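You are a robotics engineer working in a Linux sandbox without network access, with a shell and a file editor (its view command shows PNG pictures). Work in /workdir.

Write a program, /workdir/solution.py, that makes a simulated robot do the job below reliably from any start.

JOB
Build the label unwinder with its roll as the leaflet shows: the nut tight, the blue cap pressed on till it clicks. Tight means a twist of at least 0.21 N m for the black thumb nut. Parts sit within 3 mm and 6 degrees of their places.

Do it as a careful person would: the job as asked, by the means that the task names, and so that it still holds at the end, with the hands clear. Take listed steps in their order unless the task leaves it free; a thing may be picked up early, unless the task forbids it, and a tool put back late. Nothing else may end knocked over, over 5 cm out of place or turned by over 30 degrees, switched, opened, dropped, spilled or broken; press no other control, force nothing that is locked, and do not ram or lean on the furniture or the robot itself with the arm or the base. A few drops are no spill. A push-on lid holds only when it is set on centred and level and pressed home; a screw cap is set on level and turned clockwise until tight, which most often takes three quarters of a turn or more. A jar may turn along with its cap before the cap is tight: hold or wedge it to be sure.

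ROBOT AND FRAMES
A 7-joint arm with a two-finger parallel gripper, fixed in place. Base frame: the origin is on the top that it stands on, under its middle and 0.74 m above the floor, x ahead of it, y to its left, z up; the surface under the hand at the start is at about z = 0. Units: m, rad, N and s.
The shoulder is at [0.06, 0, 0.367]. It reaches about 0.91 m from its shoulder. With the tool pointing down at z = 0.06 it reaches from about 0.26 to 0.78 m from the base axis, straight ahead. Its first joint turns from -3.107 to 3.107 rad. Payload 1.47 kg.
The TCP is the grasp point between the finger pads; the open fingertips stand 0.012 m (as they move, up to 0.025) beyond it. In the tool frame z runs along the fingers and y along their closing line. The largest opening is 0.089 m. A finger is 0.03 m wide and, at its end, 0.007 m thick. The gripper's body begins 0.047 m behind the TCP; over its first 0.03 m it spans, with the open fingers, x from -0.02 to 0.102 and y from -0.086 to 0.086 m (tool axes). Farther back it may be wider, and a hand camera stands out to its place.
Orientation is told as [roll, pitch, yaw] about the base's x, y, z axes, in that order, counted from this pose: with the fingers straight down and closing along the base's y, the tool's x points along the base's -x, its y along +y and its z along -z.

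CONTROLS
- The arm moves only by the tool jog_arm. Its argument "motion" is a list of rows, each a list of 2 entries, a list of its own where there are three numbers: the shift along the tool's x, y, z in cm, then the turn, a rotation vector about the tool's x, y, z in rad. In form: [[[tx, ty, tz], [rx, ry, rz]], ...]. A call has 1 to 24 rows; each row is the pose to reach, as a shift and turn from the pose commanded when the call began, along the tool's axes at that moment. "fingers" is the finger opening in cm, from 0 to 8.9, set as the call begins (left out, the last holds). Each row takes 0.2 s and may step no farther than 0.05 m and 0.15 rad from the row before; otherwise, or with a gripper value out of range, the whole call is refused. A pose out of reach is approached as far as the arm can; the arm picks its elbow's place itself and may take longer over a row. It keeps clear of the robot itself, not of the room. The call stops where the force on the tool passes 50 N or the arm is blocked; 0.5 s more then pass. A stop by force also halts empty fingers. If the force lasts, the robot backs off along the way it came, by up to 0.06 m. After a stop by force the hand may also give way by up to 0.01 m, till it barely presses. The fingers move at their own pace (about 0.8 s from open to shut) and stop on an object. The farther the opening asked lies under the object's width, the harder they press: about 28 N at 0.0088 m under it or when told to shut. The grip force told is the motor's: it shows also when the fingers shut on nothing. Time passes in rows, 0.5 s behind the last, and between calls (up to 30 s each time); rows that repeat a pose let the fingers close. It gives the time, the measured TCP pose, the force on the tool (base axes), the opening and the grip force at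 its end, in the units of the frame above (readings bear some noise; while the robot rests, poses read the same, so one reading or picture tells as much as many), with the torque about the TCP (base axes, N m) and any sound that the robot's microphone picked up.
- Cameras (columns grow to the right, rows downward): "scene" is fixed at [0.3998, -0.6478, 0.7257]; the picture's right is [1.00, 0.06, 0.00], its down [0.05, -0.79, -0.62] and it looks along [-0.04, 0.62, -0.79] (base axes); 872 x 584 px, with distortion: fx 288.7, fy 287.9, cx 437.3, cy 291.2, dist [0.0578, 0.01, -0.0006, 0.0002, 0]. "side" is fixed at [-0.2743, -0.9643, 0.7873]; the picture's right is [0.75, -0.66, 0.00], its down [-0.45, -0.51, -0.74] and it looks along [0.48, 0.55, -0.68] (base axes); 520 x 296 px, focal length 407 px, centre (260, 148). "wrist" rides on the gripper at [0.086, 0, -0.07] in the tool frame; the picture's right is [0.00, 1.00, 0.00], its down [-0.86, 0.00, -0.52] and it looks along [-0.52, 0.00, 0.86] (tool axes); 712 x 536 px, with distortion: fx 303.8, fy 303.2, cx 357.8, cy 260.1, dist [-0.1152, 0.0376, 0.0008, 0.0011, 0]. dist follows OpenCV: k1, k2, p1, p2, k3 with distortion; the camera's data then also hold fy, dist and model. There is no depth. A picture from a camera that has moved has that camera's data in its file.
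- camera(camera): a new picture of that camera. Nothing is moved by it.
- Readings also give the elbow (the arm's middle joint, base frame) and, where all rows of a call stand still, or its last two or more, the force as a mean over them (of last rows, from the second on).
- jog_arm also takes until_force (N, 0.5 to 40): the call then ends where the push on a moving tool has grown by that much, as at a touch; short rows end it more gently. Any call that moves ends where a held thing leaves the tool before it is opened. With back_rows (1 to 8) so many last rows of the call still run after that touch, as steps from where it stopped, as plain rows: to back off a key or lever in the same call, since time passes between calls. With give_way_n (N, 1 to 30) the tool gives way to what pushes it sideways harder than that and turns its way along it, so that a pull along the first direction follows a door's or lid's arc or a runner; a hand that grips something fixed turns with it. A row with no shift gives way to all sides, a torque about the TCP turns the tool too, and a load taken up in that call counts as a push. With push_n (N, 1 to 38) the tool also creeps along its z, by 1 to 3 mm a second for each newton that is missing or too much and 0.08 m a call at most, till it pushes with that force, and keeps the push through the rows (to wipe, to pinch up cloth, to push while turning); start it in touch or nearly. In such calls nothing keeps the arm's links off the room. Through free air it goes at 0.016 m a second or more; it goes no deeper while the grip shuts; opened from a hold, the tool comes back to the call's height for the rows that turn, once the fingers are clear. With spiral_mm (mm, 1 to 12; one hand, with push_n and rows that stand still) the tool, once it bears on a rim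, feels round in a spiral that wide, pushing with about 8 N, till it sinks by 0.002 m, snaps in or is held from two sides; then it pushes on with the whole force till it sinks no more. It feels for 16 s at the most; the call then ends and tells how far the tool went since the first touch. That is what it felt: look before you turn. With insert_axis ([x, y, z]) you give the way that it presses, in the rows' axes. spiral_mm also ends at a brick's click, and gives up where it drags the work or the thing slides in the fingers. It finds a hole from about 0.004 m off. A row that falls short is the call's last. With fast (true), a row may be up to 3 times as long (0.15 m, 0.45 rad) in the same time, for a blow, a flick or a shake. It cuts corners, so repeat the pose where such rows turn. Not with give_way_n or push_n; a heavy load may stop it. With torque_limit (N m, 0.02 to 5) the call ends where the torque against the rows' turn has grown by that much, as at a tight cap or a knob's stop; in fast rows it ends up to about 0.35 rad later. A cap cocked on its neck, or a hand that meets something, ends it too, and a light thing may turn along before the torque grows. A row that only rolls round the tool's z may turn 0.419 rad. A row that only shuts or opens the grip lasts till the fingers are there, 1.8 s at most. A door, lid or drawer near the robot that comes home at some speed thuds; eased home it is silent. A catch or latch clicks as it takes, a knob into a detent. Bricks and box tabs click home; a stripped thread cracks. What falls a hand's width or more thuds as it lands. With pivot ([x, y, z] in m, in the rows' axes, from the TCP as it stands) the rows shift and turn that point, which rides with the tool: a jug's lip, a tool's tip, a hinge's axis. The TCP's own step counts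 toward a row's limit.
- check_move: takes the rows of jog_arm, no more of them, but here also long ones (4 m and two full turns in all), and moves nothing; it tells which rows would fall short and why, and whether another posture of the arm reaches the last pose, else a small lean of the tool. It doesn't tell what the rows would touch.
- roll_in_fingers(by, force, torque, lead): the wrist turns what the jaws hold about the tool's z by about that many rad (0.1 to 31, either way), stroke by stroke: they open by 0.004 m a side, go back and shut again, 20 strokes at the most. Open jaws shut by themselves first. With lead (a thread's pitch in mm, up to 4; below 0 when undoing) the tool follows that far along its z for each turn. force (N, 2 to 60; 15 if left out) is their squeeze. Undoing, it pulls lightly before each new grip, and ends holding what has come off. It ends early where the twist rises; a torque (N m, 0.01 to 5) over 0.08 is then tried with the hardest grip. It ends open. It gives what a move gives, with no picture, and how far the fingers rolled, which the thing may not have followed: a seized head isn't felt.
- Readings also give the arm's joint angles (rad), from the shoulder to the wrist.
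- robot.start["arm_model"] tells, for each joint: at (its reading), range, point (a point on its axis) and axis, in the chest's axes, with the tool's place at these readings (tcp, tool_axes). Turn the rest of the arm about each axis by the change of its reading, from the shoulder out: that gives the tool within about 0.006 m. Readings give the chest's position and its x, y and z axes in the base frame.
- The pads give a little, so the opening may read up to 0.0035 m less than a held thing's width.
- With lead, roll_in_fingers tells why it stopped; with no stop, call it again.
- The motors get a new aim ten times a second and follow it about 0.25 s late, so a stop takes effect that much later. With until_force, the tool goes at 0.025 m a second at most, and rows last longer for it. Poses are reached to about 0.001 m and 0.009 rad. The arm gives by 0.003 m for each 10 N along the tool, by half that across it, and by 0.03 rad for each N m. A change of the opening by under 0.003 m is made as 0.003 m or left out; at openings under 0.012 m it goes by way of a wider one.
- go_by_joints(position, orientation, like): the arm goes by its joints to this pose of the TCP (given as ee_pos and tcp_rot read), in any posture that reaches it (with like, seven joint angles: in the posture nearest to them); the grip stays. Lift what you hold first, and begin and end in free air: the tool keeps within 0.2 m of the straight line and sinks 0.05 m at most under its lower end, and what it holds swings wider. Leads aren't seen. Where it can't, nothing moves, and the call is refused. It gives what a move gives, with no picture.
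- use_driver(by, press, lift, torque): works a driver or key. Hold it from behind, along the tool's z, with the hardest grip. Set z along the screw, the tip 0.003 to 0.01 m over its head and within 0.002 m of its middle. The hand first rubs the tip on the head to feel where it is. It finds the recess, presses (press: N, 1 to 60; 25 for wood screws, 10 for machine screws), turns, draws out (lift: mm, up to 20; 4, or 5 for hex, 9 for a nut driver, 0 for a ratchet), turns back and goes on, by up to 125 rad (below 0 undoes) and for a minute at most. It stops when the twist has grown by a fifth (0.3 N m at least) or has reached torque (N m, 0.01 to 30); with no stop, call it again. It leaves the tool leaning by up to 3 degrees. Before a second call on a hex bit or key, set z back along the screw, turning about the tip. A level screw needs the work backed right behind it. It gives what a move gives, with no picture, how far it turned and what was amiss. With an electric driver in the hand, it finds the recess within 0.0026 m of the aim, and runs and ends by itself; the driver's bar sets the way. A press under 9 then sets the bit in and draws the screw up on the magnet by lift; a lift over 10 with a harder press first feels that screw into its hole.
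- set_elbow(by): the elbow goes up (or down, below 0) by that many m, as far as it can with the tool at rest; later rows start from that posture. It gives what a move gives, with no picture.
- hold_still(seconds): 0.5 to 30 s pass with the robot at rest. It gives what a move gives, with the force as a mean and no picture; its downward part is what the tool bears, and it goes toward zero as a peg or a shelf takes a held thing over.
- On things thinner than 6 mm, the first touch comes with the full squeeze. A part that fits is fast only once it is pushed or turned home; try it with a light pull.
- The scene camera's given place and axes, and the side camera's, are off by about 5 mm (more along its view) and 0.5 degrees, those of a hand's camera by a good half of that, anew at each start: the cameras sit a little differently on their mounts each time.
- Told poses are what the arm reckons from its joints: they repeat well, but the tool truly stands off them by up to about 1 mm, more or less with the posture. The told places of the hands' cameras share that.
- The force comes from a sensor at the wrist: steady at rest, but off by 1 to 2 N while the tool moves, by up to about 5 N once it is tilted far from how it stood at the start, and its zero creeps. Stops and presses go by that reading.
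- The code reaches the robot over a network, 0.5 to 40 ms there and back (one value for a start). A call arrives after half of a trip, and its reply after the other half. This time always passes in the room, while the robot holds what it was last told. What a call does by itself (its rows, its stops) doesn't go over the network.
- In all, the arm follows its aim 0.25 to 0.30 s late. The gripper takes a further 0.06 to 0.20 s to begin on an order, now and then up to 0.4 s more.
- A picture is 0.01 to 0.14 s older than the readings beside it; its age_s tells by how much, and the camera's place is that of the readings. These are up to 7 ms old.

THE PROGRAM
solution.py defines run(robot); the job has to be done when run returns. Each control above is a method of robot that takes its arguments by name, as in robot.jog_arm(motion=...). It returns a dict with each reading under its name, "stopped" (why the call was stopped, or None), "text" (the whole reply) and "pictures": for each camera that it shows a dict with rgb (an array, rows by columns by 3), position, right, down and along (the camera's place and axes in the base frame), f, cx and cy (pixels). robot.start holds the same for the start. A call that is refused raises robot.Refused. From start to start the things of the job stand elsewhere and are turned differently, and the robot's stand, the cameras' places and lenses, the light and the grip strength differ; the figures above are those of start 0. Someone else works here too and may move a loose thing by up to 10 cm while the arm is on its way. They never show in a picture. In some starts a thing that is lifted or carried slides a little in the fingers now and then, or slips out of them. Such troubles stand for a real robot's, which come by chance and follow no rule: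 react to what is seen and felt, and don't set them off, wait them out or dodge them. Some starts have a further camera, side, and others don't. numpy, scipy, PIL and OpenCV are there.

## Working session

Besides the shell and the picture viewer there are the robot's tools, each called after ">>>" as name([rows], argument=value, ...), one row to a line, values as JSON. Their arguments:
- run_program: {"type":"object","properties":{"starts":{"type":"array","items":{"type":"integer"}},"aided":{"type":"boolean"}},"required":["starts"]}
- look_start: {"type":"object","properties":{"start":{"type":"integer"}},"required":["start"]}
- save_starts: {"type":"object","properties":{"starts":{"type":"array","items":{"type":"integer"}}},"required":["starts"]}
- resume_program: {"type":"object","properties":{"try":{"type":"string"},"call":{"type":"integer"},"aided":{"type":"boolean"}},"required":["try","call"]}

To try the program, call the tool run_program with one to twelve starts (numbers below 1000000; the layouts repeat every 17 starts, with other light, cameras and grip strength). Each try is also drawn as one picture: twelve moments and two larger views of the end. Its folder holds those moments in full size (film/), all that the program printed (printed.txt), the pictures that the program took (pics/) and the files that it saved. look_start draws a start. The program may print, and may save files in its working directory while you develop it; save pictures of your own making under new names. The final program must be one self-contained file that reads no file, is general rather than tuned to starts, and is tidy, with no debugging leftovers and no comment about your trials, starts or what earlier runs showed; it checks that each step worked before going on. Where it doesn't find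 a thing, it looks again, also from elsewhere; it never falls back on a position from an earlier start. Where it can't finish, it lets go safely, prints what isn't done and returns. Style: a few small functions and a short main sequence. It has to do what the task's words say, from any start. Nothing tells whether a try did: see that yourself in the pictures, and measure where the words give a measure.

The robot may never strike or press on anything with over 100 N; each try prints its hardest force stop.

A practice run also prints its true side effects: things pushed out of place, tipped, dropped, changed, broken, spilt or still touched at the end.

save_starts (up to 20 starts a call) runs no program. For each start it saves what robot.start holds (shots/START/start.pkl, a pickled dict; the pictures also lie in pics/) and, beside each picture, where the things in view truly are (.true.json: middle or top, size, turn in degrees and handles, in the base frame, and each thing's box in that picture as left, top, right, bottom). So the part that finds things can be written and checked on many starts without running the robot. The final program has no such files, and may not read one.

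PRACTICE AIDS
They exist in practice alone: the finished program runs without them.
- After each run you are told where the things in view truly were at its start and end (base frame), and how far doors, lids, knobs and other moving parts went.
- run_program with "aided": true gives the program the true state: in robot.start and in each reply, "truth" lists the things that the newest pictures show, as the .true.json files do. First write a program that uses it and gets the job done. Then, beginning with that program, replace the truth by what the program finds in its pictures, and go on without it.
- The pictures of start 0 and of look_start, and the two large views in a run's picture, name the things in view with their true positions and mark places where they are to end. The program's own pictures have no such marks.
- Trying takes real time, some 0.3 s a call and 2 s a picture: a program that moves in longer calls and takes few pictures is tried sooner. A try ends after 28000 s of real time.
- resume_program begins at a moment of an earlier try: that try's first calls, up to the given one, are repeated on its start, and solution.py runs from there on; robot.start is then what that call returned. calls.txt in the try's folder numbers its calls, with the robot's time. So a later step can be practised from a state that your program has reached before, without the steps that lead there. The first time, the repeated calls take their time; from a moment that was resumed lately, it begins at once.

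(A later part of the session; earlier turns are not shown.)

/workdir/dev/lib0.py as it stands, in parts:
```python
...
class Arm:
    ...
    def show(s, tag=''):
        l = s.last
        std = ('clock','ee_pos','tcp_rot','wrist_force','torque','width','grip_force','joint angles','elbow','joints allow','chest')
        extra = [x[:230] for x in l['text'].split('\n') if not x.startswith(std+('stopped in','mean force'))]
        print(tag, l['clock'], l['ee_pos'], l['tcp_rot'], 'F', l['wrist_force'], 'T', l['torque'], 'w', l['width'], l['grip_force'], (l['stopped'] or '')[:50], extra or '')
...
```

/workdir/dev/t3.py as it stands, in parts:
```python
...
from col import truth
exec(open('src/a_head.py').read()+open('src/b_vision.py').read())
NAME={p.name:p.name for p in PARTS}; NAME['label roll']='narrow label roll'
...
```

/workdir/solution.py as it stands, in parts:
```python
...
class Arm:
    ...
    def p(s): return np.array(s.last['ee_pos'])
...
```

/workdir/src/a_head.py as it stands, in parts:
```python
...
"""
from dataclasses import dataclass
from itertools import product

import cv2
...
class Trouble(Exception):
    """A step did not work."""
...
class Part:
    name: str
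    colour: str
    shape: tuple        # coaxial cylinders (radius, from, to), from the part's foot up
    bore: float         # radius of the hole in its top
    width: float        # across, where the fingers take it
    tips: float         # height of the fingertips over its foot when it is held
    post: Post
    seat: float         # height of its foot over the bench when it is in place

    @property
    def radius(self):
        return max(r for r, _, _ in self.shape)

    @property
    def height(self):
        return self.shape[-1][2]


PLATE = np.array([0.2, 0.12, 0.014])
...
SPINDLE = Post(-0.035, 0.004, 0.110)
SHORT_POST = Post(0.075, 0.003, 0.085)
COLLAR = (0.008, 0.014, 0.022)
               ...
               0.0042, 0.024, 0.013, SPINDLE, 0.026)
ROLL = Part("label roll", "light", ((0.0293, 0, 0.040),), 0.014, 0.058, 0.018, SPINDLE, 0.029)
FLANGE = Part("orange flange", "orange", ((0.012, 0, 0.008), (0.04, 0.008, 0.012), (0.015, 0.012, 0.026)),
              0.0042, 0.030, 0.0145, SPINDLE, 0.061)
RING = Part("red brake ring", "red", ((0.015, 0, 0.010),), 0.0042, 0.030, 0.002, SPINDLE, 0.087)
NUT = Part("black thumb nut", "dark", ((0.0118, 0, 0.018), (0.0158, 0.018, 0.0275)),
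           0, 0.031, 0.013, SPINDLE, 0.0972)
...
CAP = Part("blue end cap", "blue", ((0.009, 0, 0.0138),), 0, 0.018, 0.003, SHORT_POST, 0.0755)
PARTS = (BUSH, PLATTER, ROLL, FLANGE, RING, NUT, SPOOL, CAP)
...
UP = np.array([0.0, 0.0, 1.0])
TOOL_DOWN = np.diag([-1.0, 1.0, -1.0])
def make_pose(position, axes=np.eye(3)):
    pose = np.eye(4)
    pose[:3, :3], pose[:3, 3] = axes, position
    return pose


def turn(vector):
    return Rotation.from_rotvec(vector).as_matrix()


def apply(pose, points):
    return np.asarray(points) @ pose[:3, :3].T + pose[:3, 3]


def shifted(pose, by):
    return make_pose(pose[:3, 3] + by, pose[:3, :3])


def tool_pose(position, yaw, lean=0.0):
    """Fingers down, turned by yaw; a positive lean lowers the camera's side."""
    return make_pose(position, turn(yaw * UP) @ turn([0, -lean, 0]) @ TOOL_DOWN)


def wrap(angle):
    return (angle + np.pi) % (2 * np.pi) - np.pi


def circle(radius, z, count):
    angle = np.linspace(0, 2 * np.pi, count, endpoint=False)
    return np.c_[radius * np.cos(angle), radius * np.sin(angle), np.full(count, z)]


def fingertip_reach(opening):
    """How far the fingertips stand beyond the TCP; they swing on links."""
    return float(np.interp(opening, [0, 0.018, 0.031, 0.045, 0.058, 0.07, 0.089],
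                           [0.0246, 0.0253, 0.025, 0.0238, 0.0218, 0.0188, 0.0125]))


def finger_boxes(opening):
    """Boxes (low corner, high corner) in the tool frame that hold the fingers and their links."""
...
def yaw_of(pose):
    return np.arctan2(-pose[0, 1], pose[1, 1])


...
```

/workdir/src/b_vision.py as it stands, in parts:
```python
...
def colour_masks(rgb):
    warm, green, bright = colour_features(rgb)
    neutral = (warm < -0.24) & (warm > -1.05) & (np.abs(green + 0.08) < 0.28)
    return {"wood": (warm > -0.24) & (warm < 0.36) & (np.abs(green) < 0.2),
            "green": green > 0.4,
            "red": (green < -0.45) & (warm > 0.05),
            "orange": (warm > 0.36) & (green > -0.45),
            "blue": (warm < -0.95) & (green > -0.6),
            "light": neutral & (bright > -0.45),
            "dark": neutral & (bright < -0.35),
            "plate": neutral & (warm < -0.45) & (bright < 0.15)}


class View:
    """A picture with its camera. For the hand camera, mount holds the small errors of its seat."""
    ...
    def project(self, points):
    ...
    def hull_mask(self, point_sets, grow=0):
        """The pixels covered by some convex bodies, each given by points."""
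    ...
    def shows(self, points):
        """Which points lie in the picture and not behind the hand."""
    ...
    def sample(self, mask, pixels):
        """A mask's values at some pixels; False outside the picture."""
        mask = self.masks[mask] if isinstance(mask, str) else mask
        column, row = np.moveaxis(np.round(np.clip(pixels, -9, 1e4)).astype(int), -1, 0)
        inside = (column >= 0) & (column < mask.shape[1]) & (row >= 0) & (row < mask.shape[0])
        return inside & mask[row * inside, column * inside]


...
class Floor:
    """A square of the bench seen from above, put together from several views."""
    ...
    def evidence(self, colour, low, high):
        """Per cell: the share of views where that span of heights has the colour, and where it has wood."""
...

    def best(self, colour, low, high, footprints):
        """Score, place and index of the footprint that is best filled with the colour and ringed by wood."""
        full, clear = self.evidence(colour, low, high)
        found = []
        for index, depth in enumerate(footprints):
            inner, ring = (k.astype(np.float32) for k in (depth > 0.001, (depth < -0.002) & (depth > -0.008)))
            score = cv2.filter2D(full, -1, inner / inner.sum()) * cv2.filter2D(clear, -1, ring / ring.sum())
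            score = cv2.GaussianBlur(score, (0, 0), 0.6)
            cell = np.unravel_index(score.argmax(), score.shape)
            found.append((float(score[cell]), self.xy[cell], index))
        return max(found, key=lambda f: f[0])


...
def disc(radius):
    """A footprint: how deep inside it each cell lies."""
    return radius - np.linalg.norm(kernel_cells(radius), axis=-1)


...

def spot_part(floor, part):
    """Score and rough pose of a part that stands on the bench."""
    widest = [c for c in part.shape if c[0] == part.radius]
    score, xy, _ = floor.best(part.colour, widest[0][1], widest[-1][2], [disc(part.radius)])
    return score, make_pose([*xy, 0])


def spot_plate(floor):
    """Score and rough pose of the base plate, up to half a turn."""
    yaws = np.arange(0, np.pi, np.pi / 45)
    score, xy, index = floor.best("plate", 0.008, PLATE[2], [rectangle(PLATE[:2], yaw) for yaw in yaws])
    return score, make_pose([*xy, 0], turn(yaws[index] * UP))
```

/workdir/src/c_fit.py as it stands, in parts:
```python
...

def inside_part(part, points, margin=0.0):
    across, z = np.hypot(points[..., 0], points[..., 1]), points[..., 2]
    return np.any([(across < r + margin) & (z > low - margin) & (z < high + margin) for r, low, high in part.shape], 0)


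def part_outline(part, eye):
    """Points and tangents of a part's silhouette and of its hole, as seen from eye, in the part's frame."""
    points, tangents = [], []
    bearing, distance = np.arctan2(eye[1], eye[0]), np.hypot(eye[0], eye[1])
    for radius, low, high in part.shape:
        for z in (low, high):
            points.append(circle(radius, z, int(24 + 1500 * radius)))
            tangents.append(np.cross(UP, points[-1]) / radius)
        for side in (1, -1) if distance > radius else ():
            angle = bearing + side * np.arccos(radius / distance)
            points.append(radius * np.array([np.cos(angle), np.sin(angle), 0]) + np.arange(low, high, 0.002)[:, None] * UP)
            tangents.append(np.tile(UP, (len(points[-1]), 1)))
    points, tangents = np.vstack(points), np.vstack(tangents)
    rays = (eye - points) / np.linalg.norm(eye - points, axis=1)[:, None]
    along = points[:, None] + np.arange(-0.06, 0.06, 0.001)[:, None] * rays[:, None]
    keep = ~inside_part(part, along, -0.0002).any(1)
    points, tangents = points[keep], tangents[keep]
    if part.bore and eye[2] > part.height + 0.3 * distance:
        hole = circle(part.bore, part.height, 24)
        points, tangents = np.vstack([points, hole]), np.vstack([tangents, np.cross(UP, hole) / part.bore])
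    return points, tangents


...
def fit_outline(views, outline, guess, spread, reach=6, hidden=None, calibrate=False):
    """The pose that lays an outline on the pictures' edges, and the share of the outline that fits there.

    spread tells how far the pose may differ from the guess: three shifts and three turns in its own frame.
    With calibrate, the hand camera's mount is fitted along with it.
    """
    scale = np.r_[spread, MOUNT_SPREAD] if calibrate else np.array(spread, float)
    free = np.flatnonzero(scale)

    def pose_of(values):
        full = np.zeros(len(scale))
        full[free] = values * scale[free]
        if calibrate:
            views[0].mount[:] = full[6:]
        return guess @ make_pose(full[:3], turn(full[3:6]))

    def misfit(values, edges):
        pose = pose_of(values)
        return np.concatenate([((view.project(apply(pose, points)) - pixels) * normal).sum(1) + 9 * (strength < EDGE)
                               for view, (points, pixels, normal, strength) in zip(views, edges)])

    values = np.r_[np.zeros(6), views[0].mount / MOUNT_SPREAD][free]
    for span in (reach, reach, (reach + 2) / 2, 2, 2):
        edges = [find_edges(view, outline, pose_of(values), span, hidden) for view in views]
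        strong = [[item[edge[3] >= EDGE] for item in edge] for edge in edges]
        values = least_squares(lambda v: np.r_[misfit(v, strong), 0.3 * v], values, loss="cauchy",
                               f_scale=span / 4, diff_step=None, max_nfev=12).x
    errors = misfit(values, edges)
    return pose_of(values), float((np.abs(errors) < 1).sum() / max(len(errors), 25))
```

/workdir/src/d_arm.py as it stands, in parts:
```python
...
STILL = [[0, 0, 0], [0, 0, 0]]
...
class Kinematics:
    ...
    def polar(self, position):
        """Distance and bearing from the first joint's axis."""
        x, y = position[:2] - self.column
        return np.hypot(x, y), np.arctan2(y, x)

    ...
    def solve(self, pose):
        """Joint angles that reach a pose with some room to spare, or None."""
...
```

>>> run_program(starts=[10], aided=true)

```text
start 10: the program ran to its end; ended at 19 s after 19 calls; force stops 0; side effects: none; picture: runs/007_start10/film.png
truly, at the start (base frame, m): unwinder base middle [0.3, -0.332, 0.055], turned -74.0 degrees; green bush middle [0.446, -0.344, 0.006], turned -107.0 degrees; grey platter middle [0.487, -0.137, 0.014], turned 16.0 degrees; narrow label roll middle [0.267, -0.519, 0.02], turned -33.0 degrees; orange flange middle [0.091, -0.318, 0.013], turned -93.0 degrees; red brake ring middle [0.3, -0.623, 0.005], turned -108.0 degrees; guide spool middle [0.363, -0.177, 0.026], turned 7.0 degrees; black thumb nut middle [0.136, -0.459, 0.015], turned 126.0 degrees; blue end cap middle [0.436, -0.409, 0.009], turned -174.0 degrees; purple bottle middle [0.34, 0.06, 0.044], turned 85.0 degrees; pink bottle middle [0.34, 0.13, 0.044], turned 60.0 degrees; orange bottle middle [0.27, 0.06, 0.044],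 turned 10.0 degrees; green bottle middle [0.27, -0.01, 0.044], turned 35.0 degrees; purple bottle middle [0.27, 0.13, 0.044], turned -15.0 degrees; tote leaflet middle [0.599, 0.32, 0.133], turned -90.0 degrees; green bottle middle [0.2, 0.06, 0.044], turned -65.0 degrees
truly, at the end (base frame, m): unwinder base middle [0.3, -0.332, 0.055], turned -74.0 degrees; green bush middle [0.446, -0.344, 0.006], turned -107.0 degrees; grey platter middle [0.487, -0.137, 0.014], turned 16.0 degrees; narrow label roll middle [0.267, -0.519, 0.02], turned -33.0 degrees; orange flange middle [0.091, -0.318, 0.013], turned -93.0 degrees; red brake ring middle [0.3, -0.623, 0.005], turned -108.0 degrees; guide spool middle [0.363, -0.177, 0.026], turned 7.0 degrees; black thumb nut middle [0.136, -0.459, 0.015], turned 126.0 degrees; blue end cap middle [0.436, -0.409, 0.009], turned -174.0 degrees; pink bottle middle [0.34, 0.13, 0.044], turned 60.0 degrees; purple bottle middle [0.34, 0.06, 0.044], turned 85.0 degrees; purple bottle middle [0.27, 0.13, 0.044], turned -15.0 degrees; orange bottle middle [0.27, 0.06, 0.044], turned 10.0 degrees; green bottle middle [0.27, -0.01, 0.044], turned 35.0 degrees; orange bottle middle [0.2, 0.13, 0.044], turned -90.0 degrees; green bottle middle [0.2, 0.06, 0.044], turned -65.0 degrees
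.689, 1.269, -2.534] []
turned 2.4 [0.5016, 0.0318, 0.3119] [0.0, 0.0, -1.199] [-1.618, 0.379, 1.808, 2.149, -0.412, 1.121, -1.546] []
elbow 3.5 [0.5018, 0.032, 0.3118] [-0.002, 0.0, -1.197] [-1.899, 0.168, 2.018, 2.162, -0.175, 1.061, -1.735] []
go [ 0.07 -0.07  0.    2.17 -0.    1.05 -1.87] 6.5 [0.5017, 0.0323, 0.3117] [0.0, 0.002, -1.201] [0.016, -0.07, 0.056, 2.166, 0.005, 1.047, -1.873] []
jog [-0.   -0.84  0.    2.79 -0.    1.19 -1.14] 8.3 [0.2994, -0.0006, 0.2991] [0.009, 0.002, -2.002] [-0.061, -0.852, 0.054, 2.8, 0.042, 1.185, -1.18] []
jog [ 0.81 -0.39  0.    2.51 -0.    1.03  0.66] 10.5 [0.2997, 0.2499, 0.3006] [-0.003, -0.012, -2.997] [-0.129, -0.586, 0.833, 2.473, 0.475, 1.145, 0.253] []
jog [-0.36 -0.54  0.    2.77 -0.    0.91 -0.4 ] 12.7 [0.3297, -0.0996, 0.2506] [-0.002, 0.004, -3.096] [-0.503, -0.553, 0.15, 2.773, 0.103, 0.916, -0.483] []
jog [ 0.35 -0.54  0.    2.77 -0.    0.91  0.31] 14.2 [0.3313, 0.0998, 0.2499] [0.01, 0.0, -3.105] [-0.199, -0.62, 0.56, 2.752, 0.37, 0.969, 0.019] []
go [ 0.29 -0.28  0.    2.57 -0.    0.85  1.43] 16.6 [0.4003, 0.1, 0.2499] [0.002, -0.005, 2.0] [0.262, -0.279, 0.023, 2.566, 0.014, 0.857, 1.415] []
go [ 0.35 -0.54  0.    2.77 -0.    0.91  0.35] 18.6 [0.33, 0.1001, 0.2496] [-0.002, 0.005, -3.14] [0.346, -0.548, 0.01, 2.777, 0.005, 0.906, 0.347] []
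[0.26, 0.1, 0.04] 0 [ 0.46  0.26  0.    3.04  0.   -0.16  0.46] ['stopped', 'text', 'every row is in reach', 'truth', 'pictures'] every row is in reach
[0.24, 0.1, 0.04] 0 [ 0.51  0.25  0.    3.1   0.   -0.21  0.51] ['stopped', 'text', 'every row is in reach', 'truth', 'pictures'] every row is in reach
[0.2, 0.1, 0.04] 0.2 None  every row is in reach
[0.163, 0.1, 0.04] 0.4 [ 0.7   0.21  0.    2.99  0.8   0.36 -0.11]  every row is in reach
[0.163, 0.1, 0.04] 0.55 [ 0.55  0.28  0.    2.9   0.58  0.52 -0.03]  every row is in reach
[0.163, 0.1, 0.04] 0.7 [ 0.46  0.37  0.    2.79  0.47  0.69 -0.01]  every row is in reach
[0.12, 0.1, 0.04] 0.7 [ 0.58  0.34  0.    2.89  0.65  0.62 -0.09]  would fall short: row 1 (row 1: the arm would meet the robot's body; short by 0.056 m and 0.14 rad; no clear posture reaches the last pose from here; it does with the tool turned by [0.0, 0.524, 0.0] rad about the base axes)
[0.2, 0.0, 0.14] 0.4 [-0.   -0.42  0.    3.04 -0.    0.92 -0.  ]  every row is in reach
[0.16, 0.1, 0.14] 0.4 [ 0.52 -0.49  0.    3.1   0.25  0.9   0.33]  every row is in reach
[0.16, 0.1, 0.14] 0.7 [ 0.41 -0.12  0.    2.87  0.3   1.07  0.17]  every row is in reach
```

```bash
cd /workdir; cat >> src/d_arm.py <<'E'


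class Arm(Kinematics):
    """Moves the robot and keeps its latest readings."""

    def __init__(self, robot):
        super().__init__(robot.start)
        self.robot, self.state = robot, robot.start
        self.mount = np.zeros(6)
        self.least_width = None         # while something is held, a narrower opening means that it is gone

    @property
    def pose(self):
        return make_pose(self.state["ee_pos"], Rotation.from_euler("xyz", self.state["tcp_rot"]).as_matrix() @ TOOL_DOWN)

    @property
    def height(self):
        return self.state["ee_pos"][2]

    def call(self, control, **arguments):
        try:
            self.state = getattr(self.robot, control)(**arguments)
        except self.robot.Refused as why:
            raise Trouble(f"{control} was refused: {why}") from None
        if self.least_width is not None and self.state["width"] < self.least_width:
            self.least_width = None
            raise Trouble("the fingers hold nothing")
        return self.state

    def look(self):
        picture = self.robot.camera(camera="wrist")["pictures"]["wrist"]
        return View(picture, self.mount, self.pose, self.state["width"])

    def look_from_afar(self):
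        return View(self.robot.camera(camera="scene")["pictures"]["scene"])

    def open(self, opening):
        self.least_width = None
        if abs(opening - self.state["width"]) > 0.002:
            self.call("jog_arm", motion=[STILL] * 3, fingers=100 * min(opening, 0.089))

    def grip(self, width, squeeze):
        self.least_width = max(width - 0.75 * squeeze, 0.002)
        self.call("jog_arm", motion=[STILL] * 4, fingers=100 * max(width - squeeze, 0))

    def rows_to(self, goal, step):
        """The straight way to a pose, as rows of jog_arm."""
        relative = np.linalg.inv(self.pose) @ goal
        shift, spin = relative[:3, 3], Rotation.from_matrix(relative[:3, :3]).as_rotvec()
        count = int(max(np.linalg.norm(shift) / step, np.linalg.norm(spin) / 0.1)) + 1
        return [[(100 * shift * k / count).tolist(), (spin * k / count).tolist()] for k in range(1, count + 1)]

    def glide(self, goal, step=0.025, **options):
        """Goes straight to a pose; tells whether nothing stopped it."""
        for _ in range(6):
            rows = self.rows_to(goal, step)
            if self.call("jog_arm", motion=rows[:24], **options)["stopped"] or len(rows) <= 24:
                break
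        return not self.state["stopped"] and np.linalg.norm(self.pose[:3, 3] - goal[:3, 3]) < 0.006

    def move(self, goal, **options):
        if not self.glide(goal, **options):
            raise Trouble(f"the hand did not get where it should ({self.state['stopped'] or 'out of reach'})")

    def settle(self, goal):
        """Goes to a pose nearby, as exactly as the joints allow."""
        for _ in range(3):
            self.move(goal, step=0.01)
            if np.linalg.norm(self.pose[:2, 3] - goal[:2, 3]) < 0.0005:
                break

    def hop(self, goal):
        joints = self.solve(goal)
        if joints is None:
            raise Trouble("a pose is out of reach")
        angles = Rotation.from_matrix(goal[:3, :3] @ TOOL_DOWN).as_euler("xyz")
        if self.call("go_by_joints", position=goal[:3, 3].tolist(), orientation=angles.tolist(), like=joints.tolist())["stopped"]:
            raise Trouble(f"the arm was stopped ({self.state['stopped']})")

    def rise(self):
        if self.height < TRAVEL_HEIGHT - 0.01:
            self.move(raised(self.pose, TRAVEL_HEIGHT))

    def travel(self, goal):
        """Rises, goes over everything on the bench in short hops, and comes down to a pose."""
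        self.rise()
        start, above = self.pose, raised(goal, max(TRAVEL_HEIGHT, goal[2, 3]))
        count = int(np.linalg.norm(above[:3, 3] - start[:3, 3]) / 0.22) + 1
        for share in np.arange(1, count) / count:
            position = self.within_reach(start[:3, 3] + share * (above[:3, 3] - start[:3, 3]))
            twist, lean = ((1 - share) * f(start) + share * f(above) for f in (self.twist_of, lean_of))
            between = self.twisted(position, twist, lean)
            self.hop(between if self.solve(between) is not None else self.twisted(position, np.clip(twist, -2.4, 2.4), lean))
        self.hop(above)
        if goal[2, 3] < above[2, 3]:
            self.move(goal)

    def twist_of(self, pose):
        """How far the camera is turned away from pointing outwards; about the last joint's angle."""
        return wrap(np.pi + self.polar(pose[:3, 3])[1] - yaw_of(pose))

    def twisted(self, position, twist, lean=0.0):
        return tool_pose(position, np.pi + self.polar(position)[1] - twist, lean)

    def within_reach(self, position):
        """The nearest place where the hand can turn freely."""
        distance, bearing = self.polar(position)
        distance = np.clip(distance, 0.29, 0.66)
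        return np.r_[self.column + distance * np.array([np.cos(bearing), np.sin(bearing)]), position[2]]
E
sed -i 's/^STRETCHED = .*/&\nTRAVEL_HEIGHT = 0.2/' src/d_arm.py
cat >> src/a_head.py <<'E'


def lean_of(pose):
    return np.arctan2(-pose[2, 0], -pose[2, 2])


def raised(pose, height):
    """A tool pose drawn back to a height, half upwards and half along the fingers."""
    way = UP - pose[:3, 2]
    return shifted(pose, way * (height - pose[2, 3]) / way[2])


def box_points(box, spacing):
    """Points all over a box, which is given by two opposite corners."""
    ticks = [np.linspace(a, b, int(abs(b - a) / spacing) + 2) for a, b in np.transpose(box)]
    return np.array(list(product(*ticks)))


def box_distance(points, low, high):
    return np.maximum(low - points, points - high).max(-1)


def shape_distance(shape, points):
    """How far points lie outside a stack of cylinders; negative inside."""
    across, z = np.hypot(points[..., 0], points[..., 1]), points[..., 2]
    return np.min([np.maximum(across - r, np.maximum(low - z, z - high)) for r, low, high in shape], 0)


def shape_points(shape):
    return np.vstack([circle(r, z, 16) for r, low, high in shape for z in (low, high)])
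E
python3 - <<'E'
s=open('src/c_fit.py').read()
a=s.index('def inside_part'); b=s.index('def part_outline')
s=s[:a]+s[b:]
s=s.replace("keep = ~inside_part(part, along, -0.0002).any(1)","keep = shape_distance(part.shape, along).min(1) > -0.0002")
s=s.replace(", diff_step=None","")
open('src/c_fit.py','w').write(s)
E
cat > dev/debug.py <<'E'


# ======== development only
import pickle as _pk, time as _tm
np.set_printoptions(precision=4, suppress=True, linewidth=220)
class _Logged:
    def __init__(s, robot):
        s._r = robot; s.start = robot.start; s.Refused = robot.Refused; s.n = 0; s.pic = 0; s.last = robot.start
    def __getattr__(s, name):
        f = getattr(s._r, name)
        def g(**k):
            s.n += 1
            a = {x: (len(v) if x == 'motion' else v) for x, v in k.items() if x not in ('like', 'orientation', 'position')}
            try: r = f(**k)
            except s.Refused as e:
                print(f'  #{s.n} {name} {a} REFUSED {e}'); raise
            if name == 'camera':
                s.pic += 1
                st = {x: v for x, v in s.last.items() if x not in ('pictures', 'truth')}
                _pk.dump({'state': st, 'cam': {x: v for x, v in r['pictures'][k['camera']].items() if x != 'rgb'}, 'name': k['camera'], 'truth': r.get('truth')}, open(f'st{s.pic:03d}.pkl', 'wb'))
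                print(f'  #{s.n} pic {s.pic} {k["camera"]}')
                if r.get('truth'): _TRUTH.update({t['name']: t for t in r['truth']})
            elif name == 'check_move': print(f'  #{s.n} check {r["text"][:150]}')
            else:
                s.last = r
                std = ('clock','ee_pos','tcp_rot','wrist_force','torque','width','grip_force','joint angles','elbow','joints allow','chest','stopped in','mean force')
                extra = [x[:260] for x in r['text'].split('\n') if not x.startswith(std)]
                print(f'  #{s.n} {name[:5]} {a} t={r["clock"]} p={r["ee_pos"]} r={r["tcp_rot"]} F={r["wrist_force"]} Tz={r["torque"][2]} w={r["width"]} g={r["grip_force"]} q={np.round(r["joint angles"],1)[[2,6]]}', (r['stopped'] or '')[:90], extra or '')
            return r
        return g
_TRUTH = {}
def _wrap(name, show):
    f = globals()[name]
    def g(*a, **k):
        t = _tm.process_time(); r = f(*a, **k); print(f' {name}', show(a, r), f'({_tm.process_time()-t:.1f}s)'); return r
    globals()[name] = g
def _pose(P): return f'{(P[:3,3]*1000).round(1)} tilt {np.degrees(np.arccos(min(1,P[2,2]))):.1f} yaw {np.degrees(np.arctan2(P[1,0],P[0,0])):.1f}'
def _nm(o): return o.args[0].name if hasattr(o, 'args') else 'plate'
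_wrap('fit_outline', lambda a, r: f'{_nm(a[1])} {_pose(r[0])} d={((r[0]-a[2])[:3,3]*1000).round(1)} q={r[1]:.2f}')
_wrap('spot_part', lambda a, r: f'{a[1].name} {r[0]:.2f} {r[1][:2,3].round(3)}')
_wrap('spot_plate', lambda a, r: f'{r[0]:.2f} {_pose(r[1])}')
_run = run
def run(robot):
    import sys, io, traceback
    real = sys.stdout; log = open('log.txt', 'w', buffering=1)
    class T:
        def write(s, x):
            log.write(x); s.b = getattr(s, 'b', '') + x
            while '\n' in s.b:
                l, s.b = s.b.split('\n', 1)
                if not l.startswith(' '): real.write(l[:200] + '\n')
        def flush(s): pass
    sys.stdout = T()
    try: _run(_Logged(robot))
    except Exception: print(traceback.format_exc()); raise
    finally: sys.stdout = real
E
ls runs/005_start0/pics | head -8; head -5 runs/005_start0/calls.txt
```

```text
000_scene.json
000_scene.png
000_side.json
000_side.png
000_wrist.json
000_wrist.png
020_wrist.json
020_wrist.png
1 1.7 s jog_arm
2 3.0 s jog_arm
3 5.3 s jog_arm
4 6.2 s jog_arm
5 7.2 s jog_arm
```

```bash
cd /workdir; python3 - <<'E'
s=open('src/b_vision.py').read()
s=s.replace('"red": (green < -0.45) & (warm > 0.05),','"red": (green < -0.5) & (warm > 0.05),').replace('"orange": (warm > 0.36) & (green > -0.45),','"orange": (warm > 0.36) & (green > -0.62),')
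s=s.replace('"blue": (warm < -0.95) & (green > -0.6),','"blue": (warm < -0.95) & (green > -0.6) & (green < 0.4),')
s=s.replace('''    def best(self, colour, low, high, footprints):
        """Score, place and index of the footprint that is best filled with the colour and ringed by wood."""
        full, clear = self.evidence(colour, low, high)
''','''    def best(self, colour, low, high, footprints, taken=False):
        """Score, place and index of the footprint that is best filled with the colour and ringed by wood."""
        full, clear = self.evidence(colour, low, high)
        full, clear = np.where(taken, 0, full), np.where(taken, 1, clear)
''')
s=s.replace('''def spot_part(floor, part):
    """Score and rough pose of a part that stands on the bench."""
    widest = [c for c in part.shape if c[0] == part.radius]
    score, xy, _ = floor.best(part.colour, widest[0][1], widest[-1][2], [disc(part.radius)])
''','''def spot_part(floor, part, taken):
    """Score and rough pose of a part that stands on the bench, outside the cells that are taken."""
    widest = [c for c in part.shape if c[0] == part.radius]
    score, xy, _ = floor.best(part.colour, widest[0][1], widest[-1][2], [disc(part.radius)], taken)
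''')
s+='''

def post_contrast(view, plate):
    """How much the picture shows something thin where this pose of the plate has its posts."""
    contrast = 0
    for post in (SPINDLE, SHORT_POST):
        axis = apply(plate, [[post.offset, 0, z] for z in np.arange(0.018, post.top, 0.004)])
        aside = np.cross(axis[0] - view.pose[:3, 3], UP)
        aside *= 2 * post.radius / np.linalg.norm(aside)
        axis = axis[view.shows(axis)]
        if len(axis):
            grid = view.project(axis[:, None] + np.array([-1, -0.25, 0, 0.25, 1])[:, None] * aside).astype(np.float32)
            colours = cv2.remap(view.image, grid[..., 0], grid[..., 1], cv2.INTER_LINEAR)
            steps = np.abs(colours[:, 1:4, None] - colours[:, None, [0, 4]]).sum(-1)
            contrast += np.minimum(steps.min(2).max(1), 40).sum()
    return contrast
'''
open('src/b_vision.py','w').write(s)
E
cat > src/e_bench.py <<'E'


# ---------------------------------------------------------------- what stands where

PEDESTAL = np.array([[-0.13, -0.135, 0.068], [0.14, 0.225, 0.1]])
HAND_BOXES = ([[-0.022, -0.062, -0.08], [0.022, 0.062, -0.047]],
              [[-0.04, -0.062, -0.16], [0.04, 0.062, -0.08]],
              [[0.06, -0.025, -0.11], [0.105, 0.025, -0.047]],
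              [[-0.07, -0.03, -0.16], [-0.04, 0.03, -0.1]],
              [[-0.045, -0.045, -0.26], [0.045, 0.045, -0.16]])
VOXEL = 0.01


def hand_points(opening):
    return np.vstack([box_points(box, 0.008) for box in finger_boxes(opening)[:4]]
                     + [box_points(box, 0.022) for box in (*finger_boxes(opening)[4:], *HAND_BOXES)])


def post_shape(post):
    return ((post.radius, PLATE[2], post.top), *([COLLAR] if post is SHORT_POST else []))


class Bench:
    """The poses of the plate and the parts, and a map of everything else."""

    def __init__(self):
        self.plate = None
        self.loose = {}         # part: pose
        self.mounted = {}       # part: height of its foot on its post
        self.free = self.corner = None

    def on_post(self, post, z=0.0):
        return make_pose(apply(self.plate, [post.offset, 0, z]), self.plate[:3, :3])

    def bodies(self, without=None):
        """Shape and pose of the posts and the parts."""
        return ([(post_shape(post), self.on_post(post)) for post in (SPINDLE, SHORT_POST)]
                + [(part.shape, pose) for part, pose in self.loose.items() if part is not without]
                + [(part.shape, self.on_post(part.post, z)) for part, z in self.mounted.items() if part is not without])

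    def hulls(self, without=None):
        return [apply(pose, shape_points(shape)) for shape, pose in self.bodies(without)]

    def plate_distance(self, points):
        return box_distance(apply(np.linalg.inv(self.plate), points), PLATE * [-0.5, -0.5, 0], PLATE * [0.5, 0.5, 1])

    def distance(self, points, without=None):
        """How far points are from the known things."""
        return np.min([self.plate_distance(points), box_distance(points, *PEDESTAL)]
                      + [shape_distance(shape, apply(np.linalg.inv(pose), points)) for shape, pose in self.bodies(without)], 0)

    def map_room(self, views):
        """Carves away the space through which wood or a known thing is seen; what is left and stands on something is solid."""
        self.corner = np.r_[self.plate[:2, 3] - 0.7, 0]
        cells = self.corner + VOXEL * np.stack(np.mgrid[:141, :141, :21], -1)
        known = self.hulls() + [apply(self.plate, box_points([PLATE * [-0.5, -0.5, 0], PLATE * [0.5, 0.5, 1]], 1))]
        solid = np.ones(cells.shape[:3], bool)
        for view in views:
            bare = view.masks["wood"] | view.hull_mask(known, grow=5)
            bare = ndimage.binary_opening(ndimage.binary_closing(bare, iterations=2), iterations=4) & view.masks["seen"]
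            solid[solid] = ~view.sample(bare, view.project(cells[solid]))
        for level in range(1, solid.shape[2]):
            solid[..., level] &= ndimage.binary_dilation(solid[..., level - 1]) if level % 3 else solid[..., level - 1]
        self.free = VOXEL * (ndimage.distance_transform_edt(~solid) - ndimage.distance_transform_edt(solid))

    def room_distance(self, points):
        """How far points are from the things that are only mapped; negative inside them."""
        return ndimage.map_coordinates(self.free, np.moveaxis((points - self.corner) / VOXEL, -1, 0), order=1, mode="nearest")

    def taken(self, floor, without):
        """The cells of a floor that other things cover."""
        cells = np.dstack([floor.xy, np.full(floor.xy.shape[:2], 0.002)])
        return self.distance(cells, without) < 0.003


# ---------------------------------------------------------------- choosing poses

TWISTS = np.arange(-2.7, 2.71, 0.3)
LEANS = (0.0, 0.2, -0.2, 0.35, -0.35, 0.5, -0.5, 0.65, -0.65)
GAP = 0.016             # how much wider than a part the fingers open


def grip_pose(part, lean):
    """The tool's pose in the frame of the part that it holds."""
    axes, reach = tool_pose([0, 0, 0], 0, lean)[:3, :3], fingertip_reach(part.width)
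    on_axis = axes @ [np.clip(0.035 * lean, -0.0105, 0.0105), 0, reach]
    return make_pose([-on_axis[0], 0, part.tips + reach * np.cos(lean) + 0.015 * abs(np.sin(lean))], axes)


def crowding(bench, tool, hand, part):
    """A cost for how near the hand comes to other things at a pose and on its way there."""
    points = np.vstack([apply(raised(tool, tool[2, 3] + up), hand) for up in (0, 0.025, 0.06)])
    known, room = bench.distance(points, part).min(), bench.room_distance(points).min()
    if known < 0.0015 or points[:, 2].min() < 0.001:
        return np.inf
    return max(0, 1 - known / 0.014) + 1.5 * max(0, 1 - room / 0.04) ** 2


def best_pose(arm, bench, part, choices):
    """The cheapest of some (cost, tool pose) pairs, counting the room around it and the arm's ease."""
    hand, best = hand_points(part.width + GAP), (np.inf, None)
    for cost, tool in sorted(choices, key=lambda choice: choice[0]):
        if cost >= best[0]:
            break
        postures = [arm.solve(pose) for pose in (tool, raised(tool, 0.12), raised(tool, TRAVEL_HEIGHT))]
        if all(joints is not None and abs(joints[6]) < 2.8 for joints in postures):
            cost += crowding(bench, tool, hand, part) + 0.04 * postures[0][6] ** 2 + 0.3 * postures[0][4] ** 2
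            best = min(best, (cost, tool), key=lambda choice: choice[0])
    if best[1] is None:
        raise Trouble(f"the hand finds no room at the {part.name}")
    return best[1]


def around(arm, position):
    """Upright poses at a place, turned to suit each twist of the hand."""
    return [make_pose(position, turn(yaw_of(arm.twisted(position, twist)) * UP)) for twist in TWISTS]


def plan_grip(arm, bench, part, place):
    """The tool's pose for taking a part: upright where it can be, leaning where it must."""
    return best_pose(arm, bench, part, [(bool(lean) + abs(lean), pose @ grip_pose(part, lean))
                                        for pose in around(arm, place[:3, 3]) for lean in LEANS])


def free_places(arm, bench, radius):
    """Some empty places on the bench that are easy to reach, the best first."""
    places = bench.plate[:3, 3] + box_points([[-0.4, -0.4, 0], [0.4, 0.4, 0]], 0.02)[::2]
    room = np.minimum(bench.distance(places + 0.002 * UP), bench.room_distance(places) - 0.03) - radius
    reach = np.linalg.norm(places[:, :2] - arm.column, axis=1)
    merit = np.minimum(room, 0.07) - np.maximum(np.abs(reach - 0.47) - 0.15, 0) \
        - 0.04 * np.linalg.norm(places[:, :2] - arm.pose[:2, 3], axis=1)
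    return places[np.argsort(-merit)[:3]]
E
cat > src/f_job.py <<'E'


# ---------------------------------------------------------------- looking

ON_BENCH = (0.01, 0.01, 0, 0, 0, 0)
PLATE_ON_BENCH = (0.01, 0.01, 0, 0, 0, 0.05)


def look_around(arm, position, twists):
    views = []
    for twist in twists:
        arm.travel(arm.twisted(arm.within_reach(position), twist))
        views.append(arm.look())
    return views


def find_plate(arm):
    """The plate's rough place, from the fixed camera or else from the hand's."""
    views = [View(arm.robot.start["pictures"]["scene"])]
    score, plate = spot_plate(Floor(views, arm.column, 0.95))
    if score < 0.6:
        views = look_around(arm, np.r_[arm.pose[:2, 3], 0.32], (2.4, 0.8, -0.8, -2.4)) + [arm.look_from_afar()]
        score, plate = spot_plate(Floor(views, arm.column, 0.95))
    if score < 0.45:
        raise Trouble("the unwinder base is nowhere to be seen")
    return plate


def survey(arm, bench):
    """Looks all round from above the plate; measures it and the camera's seat, finds the parts and maps the rest."""
    for _ in range(3):
        middle, way = bench.plate[:2, 3], np.sign(arm.twist_of(arm.pose))
        high = look_around(arm, np.r_[middle, 0.3], way * np.array([2.4, 0.8, -0.8, -2.4]))
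        low = look_around(arm, np.r_[middle, 0.2], way * np.array([-1.8, 0, 1.8]))
        _, plate = spot_plate(Floor(high[2:] + low, middle, 0.26))
        plate, fit = fit_outline(high + low, plate_outline, plate, PLATE_ON_BENCH, 10, calibrate=True)
        bench.plate = max((plate, plate @ make_pose([0, 0, 0], turn(np.pi * UP))),
                          key=lambda pose: sum(post_contrast(view, pose) for view in high + low))
        if fit > 0.6:
            spot_parts(bench, Floor(high + low, bench.plate[:2, 3], 0.62), [p for p in PARTS if p not in bench.mounted])
            return bench.map_room(high + low)
        arm.mount[:] = 0
    raise Trouble("the unwinder base cannot be measured")


def spot_parts(bench, floor, parts):
    for part in parts:
        bench.loose.pop(part, None)
    for part in sorted(parts, key=lambda p: -p.radius):
        score, place = spot_part(floor, part, bench.taken(floor, part))
        if score > 0.3:
            bench.loose[part] = place


def measure_part(view, bench, part):
    """Looks for a part near where it was; tells whether it is there, and notes its place."""
    floor = Floor([view], bench.loose[part][:2, 3], 0.16)
    score, place = spot_part(floor, part, bench.taken(floor, part))
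    place, fit = fit_outline([view], partial(part_outline, part), place, ON_BENCH, 8)
    if score > 0.3 and fit > 0.55:
        bench.loose[part] = place
    return score > 0.3 and fit > 0.55


def measure_plate(view, bench, hidden=()):
    """Follows small shifts of the plate; tells whether it is still about where it was."""
    plate, fit = fit_outline([view], plate_outline, bench.plate, (0.002, 0.002, 0, 0, 0, 0.01), 5, [*bench.hulls(), *hidden])
    if fit > 0.6:
        bench.plate = plate
    return fit > 0.6


def measure_in_hand(view, part, held):
    """The held part's pose in the tool frame, which changes when it slides in the fingers."""
    fits = [fit_outline([view], partial(part_outline, part), shifted(view.tool @ held, -slide * UP),
                        (0.001, 0.001, 0.002, 0, 0.02, 0), 4) for slide in (0, 0.003, 0.006)]
    pose, fit = max(fits, key=lambda f: f[1])
    if fits[0][1] > fit - 0.1:
        pose, fit = fits[0]
    return np.linalg.inv(view.tool) @ pose if fit > 0.5 else held


def height_on_post(view, bench, part):
    """The height of a part's foot on its post, or None if it is not seen there."""
    fits = []
    for z in np.arange(part.seat, part.post.top + 0.004, 0.006):
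        pose, fit = fit_outline([view], partial(part_outline, part), bench.on_post(part.post, z),
                                (0.0007, 0.0007, 0.002, 0, 0, 0), 3)
        fits.append((fit, pose[2, 3]))
        if fit > 0.75:
            break
    fit, z = max(fits)
    return z if fit > 0.5 else None


# ---------------------------------------------------------------- handling

def pick(arm, bench, part):
    """Takes a loose part off the bench; returns its pose in the tool frame."""
    for _ in range(4):
        if part not in bench.loose:
            survey(arm, bench)
        if part not in bench.loose:
            raise Trouble(f"the {part.name} is nowhere to be seen")
        place = bench.loose[part]
        tool = plan_grip(arm, bench, part, place)
        arm.travel(raised(tool, TRAVEL_HEIGHT))
        arm.open(part.width + GAP)
        for height in (part.height + 0.05, None):
            if not measure_part(arm.look(), bench, part):
                del bench.loose[part]
                break
            shift = bench.loose[part][:3, 3] - place[:3, 3]
            if np.linalg.norm(shift) > 0.008:
                break
            if height is None:
                return close_on(arm, bench, part, shifted(tool, shift))
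            arm.move(raised(shifted(tool, shift), height))
    raise Trouble(f"the {part.name} is not where it was seen")


def close_on(arm, bench, part, tool):
    arm.settle(raised(tool, arm.height))
    arm.move(tool, step=0.005, until_force=8)
    arm.grip(part.width, part.squeeze)
    held = np.linalg.inv(arm.pose) @ make_pose(bench.loose.pop(part)[:3, 3], turn(yaw_of(arm.pose) * UP))
    held[1, 3] = 0
    arm.move(shifted(arm.pose, 0.012 * UP), step=0.006)
    return held


def set_down(arm, bench, part, held):
    """Stands the held part on an empty place."""
    tool = best_pose(arm, bench, part, [(0.1 * rank, pose @ np.linalg.inv(held)) for rank, place in
                                        enumerate(free_places(arm, bench, part.radius)) for pose in around(arm, place)])
    arm.travel(raised(tool, tool[2, 3] + 0.025))
    arm.glide(shifted(tool, -0.002 * UP), step=0.002, until_force=4)
    bench.loose[part] = make_pose([*(arm.pose @ held)[:2, 3], 0])
    let_go(arm, part)


def let_go(arm, part):
    arm.open(part.width + GAP)
    arm.rise()


def fetch(arm, bench, part):
    """Takes a part so that it stands in line with the fingers, by way of an easier place if need be."""
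    held = pick(arm, bench, part)
    if held[2, 2] > -0.995:
        set_down(arm, bench, part, held)
        held = pick(arm, bench, part)
    return held


def aim_at_post(arm, bench, part, held):
    """Holds the part upright just over its post; returns its pose in the tool frame."""
    for _ in range(3):
        seated = [(0.4 * (pose[:3, 0] @ bench.plate[:3, 0]) ** 2, pose @ np.linalg.inv(held))
                  for pose in around(arm, bench.on_post(part.post, part.post.top)[:3, 3])]
        arm.travel(shifted(best_pose(arm, bench, part, seated), 0.025 * UP))
        view = arm.look()
        held = measure_in_hand(view, part, held)
        if measure_plate(view, bench, [apply(view.tool @ held, shape_points(part.shape))]):
            over = make_pose(bench.on_post(part.post, part.post.top + 0.005)[:3, 3], turn(yaw_of(arm.pose) * UP))
            arm.settle(over @ np.linalg.inv(held))
            return held
        survey(arm, bench)
    raise Trouble("the unwinder base is not where it was seen")


def slide_down(arm, part, held, foot):
    """Lowers the held part along its post to a height, feeling for the way where it catches."""
    def left():
        return (arm.pose @ held)[2, 3] - foot

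    for _ in range(3):
        for stretch, step in ((0.012, 0.0015), (0.1, 0.0035)):
            if left() > 0.001 and not arm.glide(shifted(arm.pose, -min(left(), stretch) * UP), step, until_force=6):
                break
        if left() > 0.003:
            arm.call("jog_arm", motion=[STILL] * 3, push_n=8, spiral_mm=5)
        if left() <= 0.003:
            return
    raise Trouble(f"the {part.name} does not go on to its post")


def tighten_nut(arm):
    arm.least_width = None
    for _ in range(8):
        if "torque asked for" in arm.call("roll_in_fingers", by=12, force=15, torque=0.3, lead=1.25)["text"]:
            break
    arm.grip(NUT.width, NUT.squeeze)
    rest = arm.state["torque"][2]
    arm.call("jog_arm", motion=[[[0, 0, 0], [0, 0, 0.01 * k]] for k in range(1, 21)], torque_limit=0.27)
    print("twist", arm.state["torque"][2] - rest, arm.state["stopped"])


def press_cap(arm):
    for force in (25, 35):
        if "snap" in arm.call("jog_arm", motion=[STILL] * 3, push_n=force, spiral_mm=4)["text"]:
            return
    raise Trouble("the cap did not click")


def put_on(arm, bench, part):
    held = aim_at_post(arm, bench, part, fetch(arm, bench, part))
    if part is CAP:
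        arm.glide(shifted(arm.pose, -0.008 * UP), 0.0015, until_force=6)
        press_cap(arm)
    elif part is NUT:
        slide_down(arm, part, held, part.post.top - 0.0055)
        tighten_nut(arm)
    else:
        slide_down(arm, part, held, max(part.seat - 0.001, part.post.top - 0.042 - held[2, 3]))
    let_go(arm, part)
    view = arm.look()
    measure_plate(view, bench, [apply(bench.on_post(part.post, part.seat), shape_points(part.shape))])
    z = height_on_post(view, bench, part)
    print(part.name, "foot at", z, "seat", part.seat)
    if z is None:
        raise Trouble(f"the {part.name} is not on its post")
    bench.mounted[part] = z


def run(robot):
    arm, bench = Arm(robot), Bench()
    try:
        bench.plate = find_plate(arm)
        survey(arm, bench)
        for part in PARTS:
            put_on(arm, bench, part)
    except Trouble as why:
        print("Not done:", why)
E
python3 - <<'E'
s=open('/workdir/src/a_head.py').read()
s=s.replace("from dataclasses import dataclass\n","from dataclasses import dataclass\nfrom functools import partial\n")
s=s.replace("    seat: float         # height of its foot over the bench when it is in place\n","    seat: float         # height of its foot over the bench when it is in place\n    squeeze: float = 0.01   # how far under its width the fingers are told to go\n")
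s=s.replace("0.058, 0.018, SPINDLE, 0.029)","0.058, 0.018, SPINDLE, 0.029, 0.007)").replace("0.030, 0.002, SPINDLE, 0.087)","0.029, 0.002, SPINDLE, 0.087, 0.007)")
open('/workdir/src/a_head.py','w').write(s)
E
cat > mk <<'E'
#!/bin/bash
cd /workdir; cat src/[a-z]_*.py > solution.py
[ "$1" = final ] || cat dev/debug.py >> solution.py
python3 -m py_compile solution.py; wc -l solution.py
E
chmod +x mk; ./mk
```

```text
1021 solution.py
```

>>> run_program(starts=[0], aided=true)

```text
start 0: the program ran to its end; ended at 82 s after 58 calls; force stops 0; side effects: none; picture: runs/008_start0/film.png
truly, at the start (base frame, m): unwinder base middle [0.26, -0.45, 0.055], turned -90.0 degrees; green bush middle [0.429, -0.527, 0.006], turned -171.0 degrees; grey platter middle [0.256, -0.212, 0.014], turned 70.0 degrees; narrow label roll middle [0.354, -0.608, 0.02], turned -87.0 degrees; orange flange middle [0.094, -0.392, 0.013], turned -77.0 degrees; red brake ring middle [0.448, -0.693, 0.005], turned 156.0 degrees; guide spool middle [0.158, -0.675, 0.026], turned -83.0 degrees; black thumb nut middle [0.402, -0.366, 0.015], turned 85.0 degrees; blue end cap middle [0.404, -0.421, 0.009], turned 110.0 degrees
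truly, at the end (base frame, m): unwinder base middle [0.26, -0.45, 0.055], turned -90.0 degrees; green bush middle [0.262, -0.45, 0.02], turned 1.0 degrees; grey platter middle [0.256, -0.212, 0.014], turned 70.0 degrees; narrow label roll middle [0.354, -0.608, 0.02], turned -87.0 degrees; orange flange middle [0.094, -0.392, 0.013], turned -77.0 degrees; red brake ring middle [0.448, -0.693, 0.005], turned 156.0 degrees; guide spool middle [0.158, -0.675, 0.026], turned -83.0 degrees; black thumb nut middle [0.402, -0.366, 0.015], turned 85.0 degrees; blue end cap middle [0.404, -0.421, 0.009], turned 110.0 degrees; unwinder leaflet middle [0.582, -0.374, 0.133], turned -88.0 degrees; green bottle middle [0.27, -0.11, 0.044], turned 35.0 degrees; pink bottle middle [0.2, -0.11, 0.044], turned -40.0 degrees
Not done: the fingers hold nothing
```

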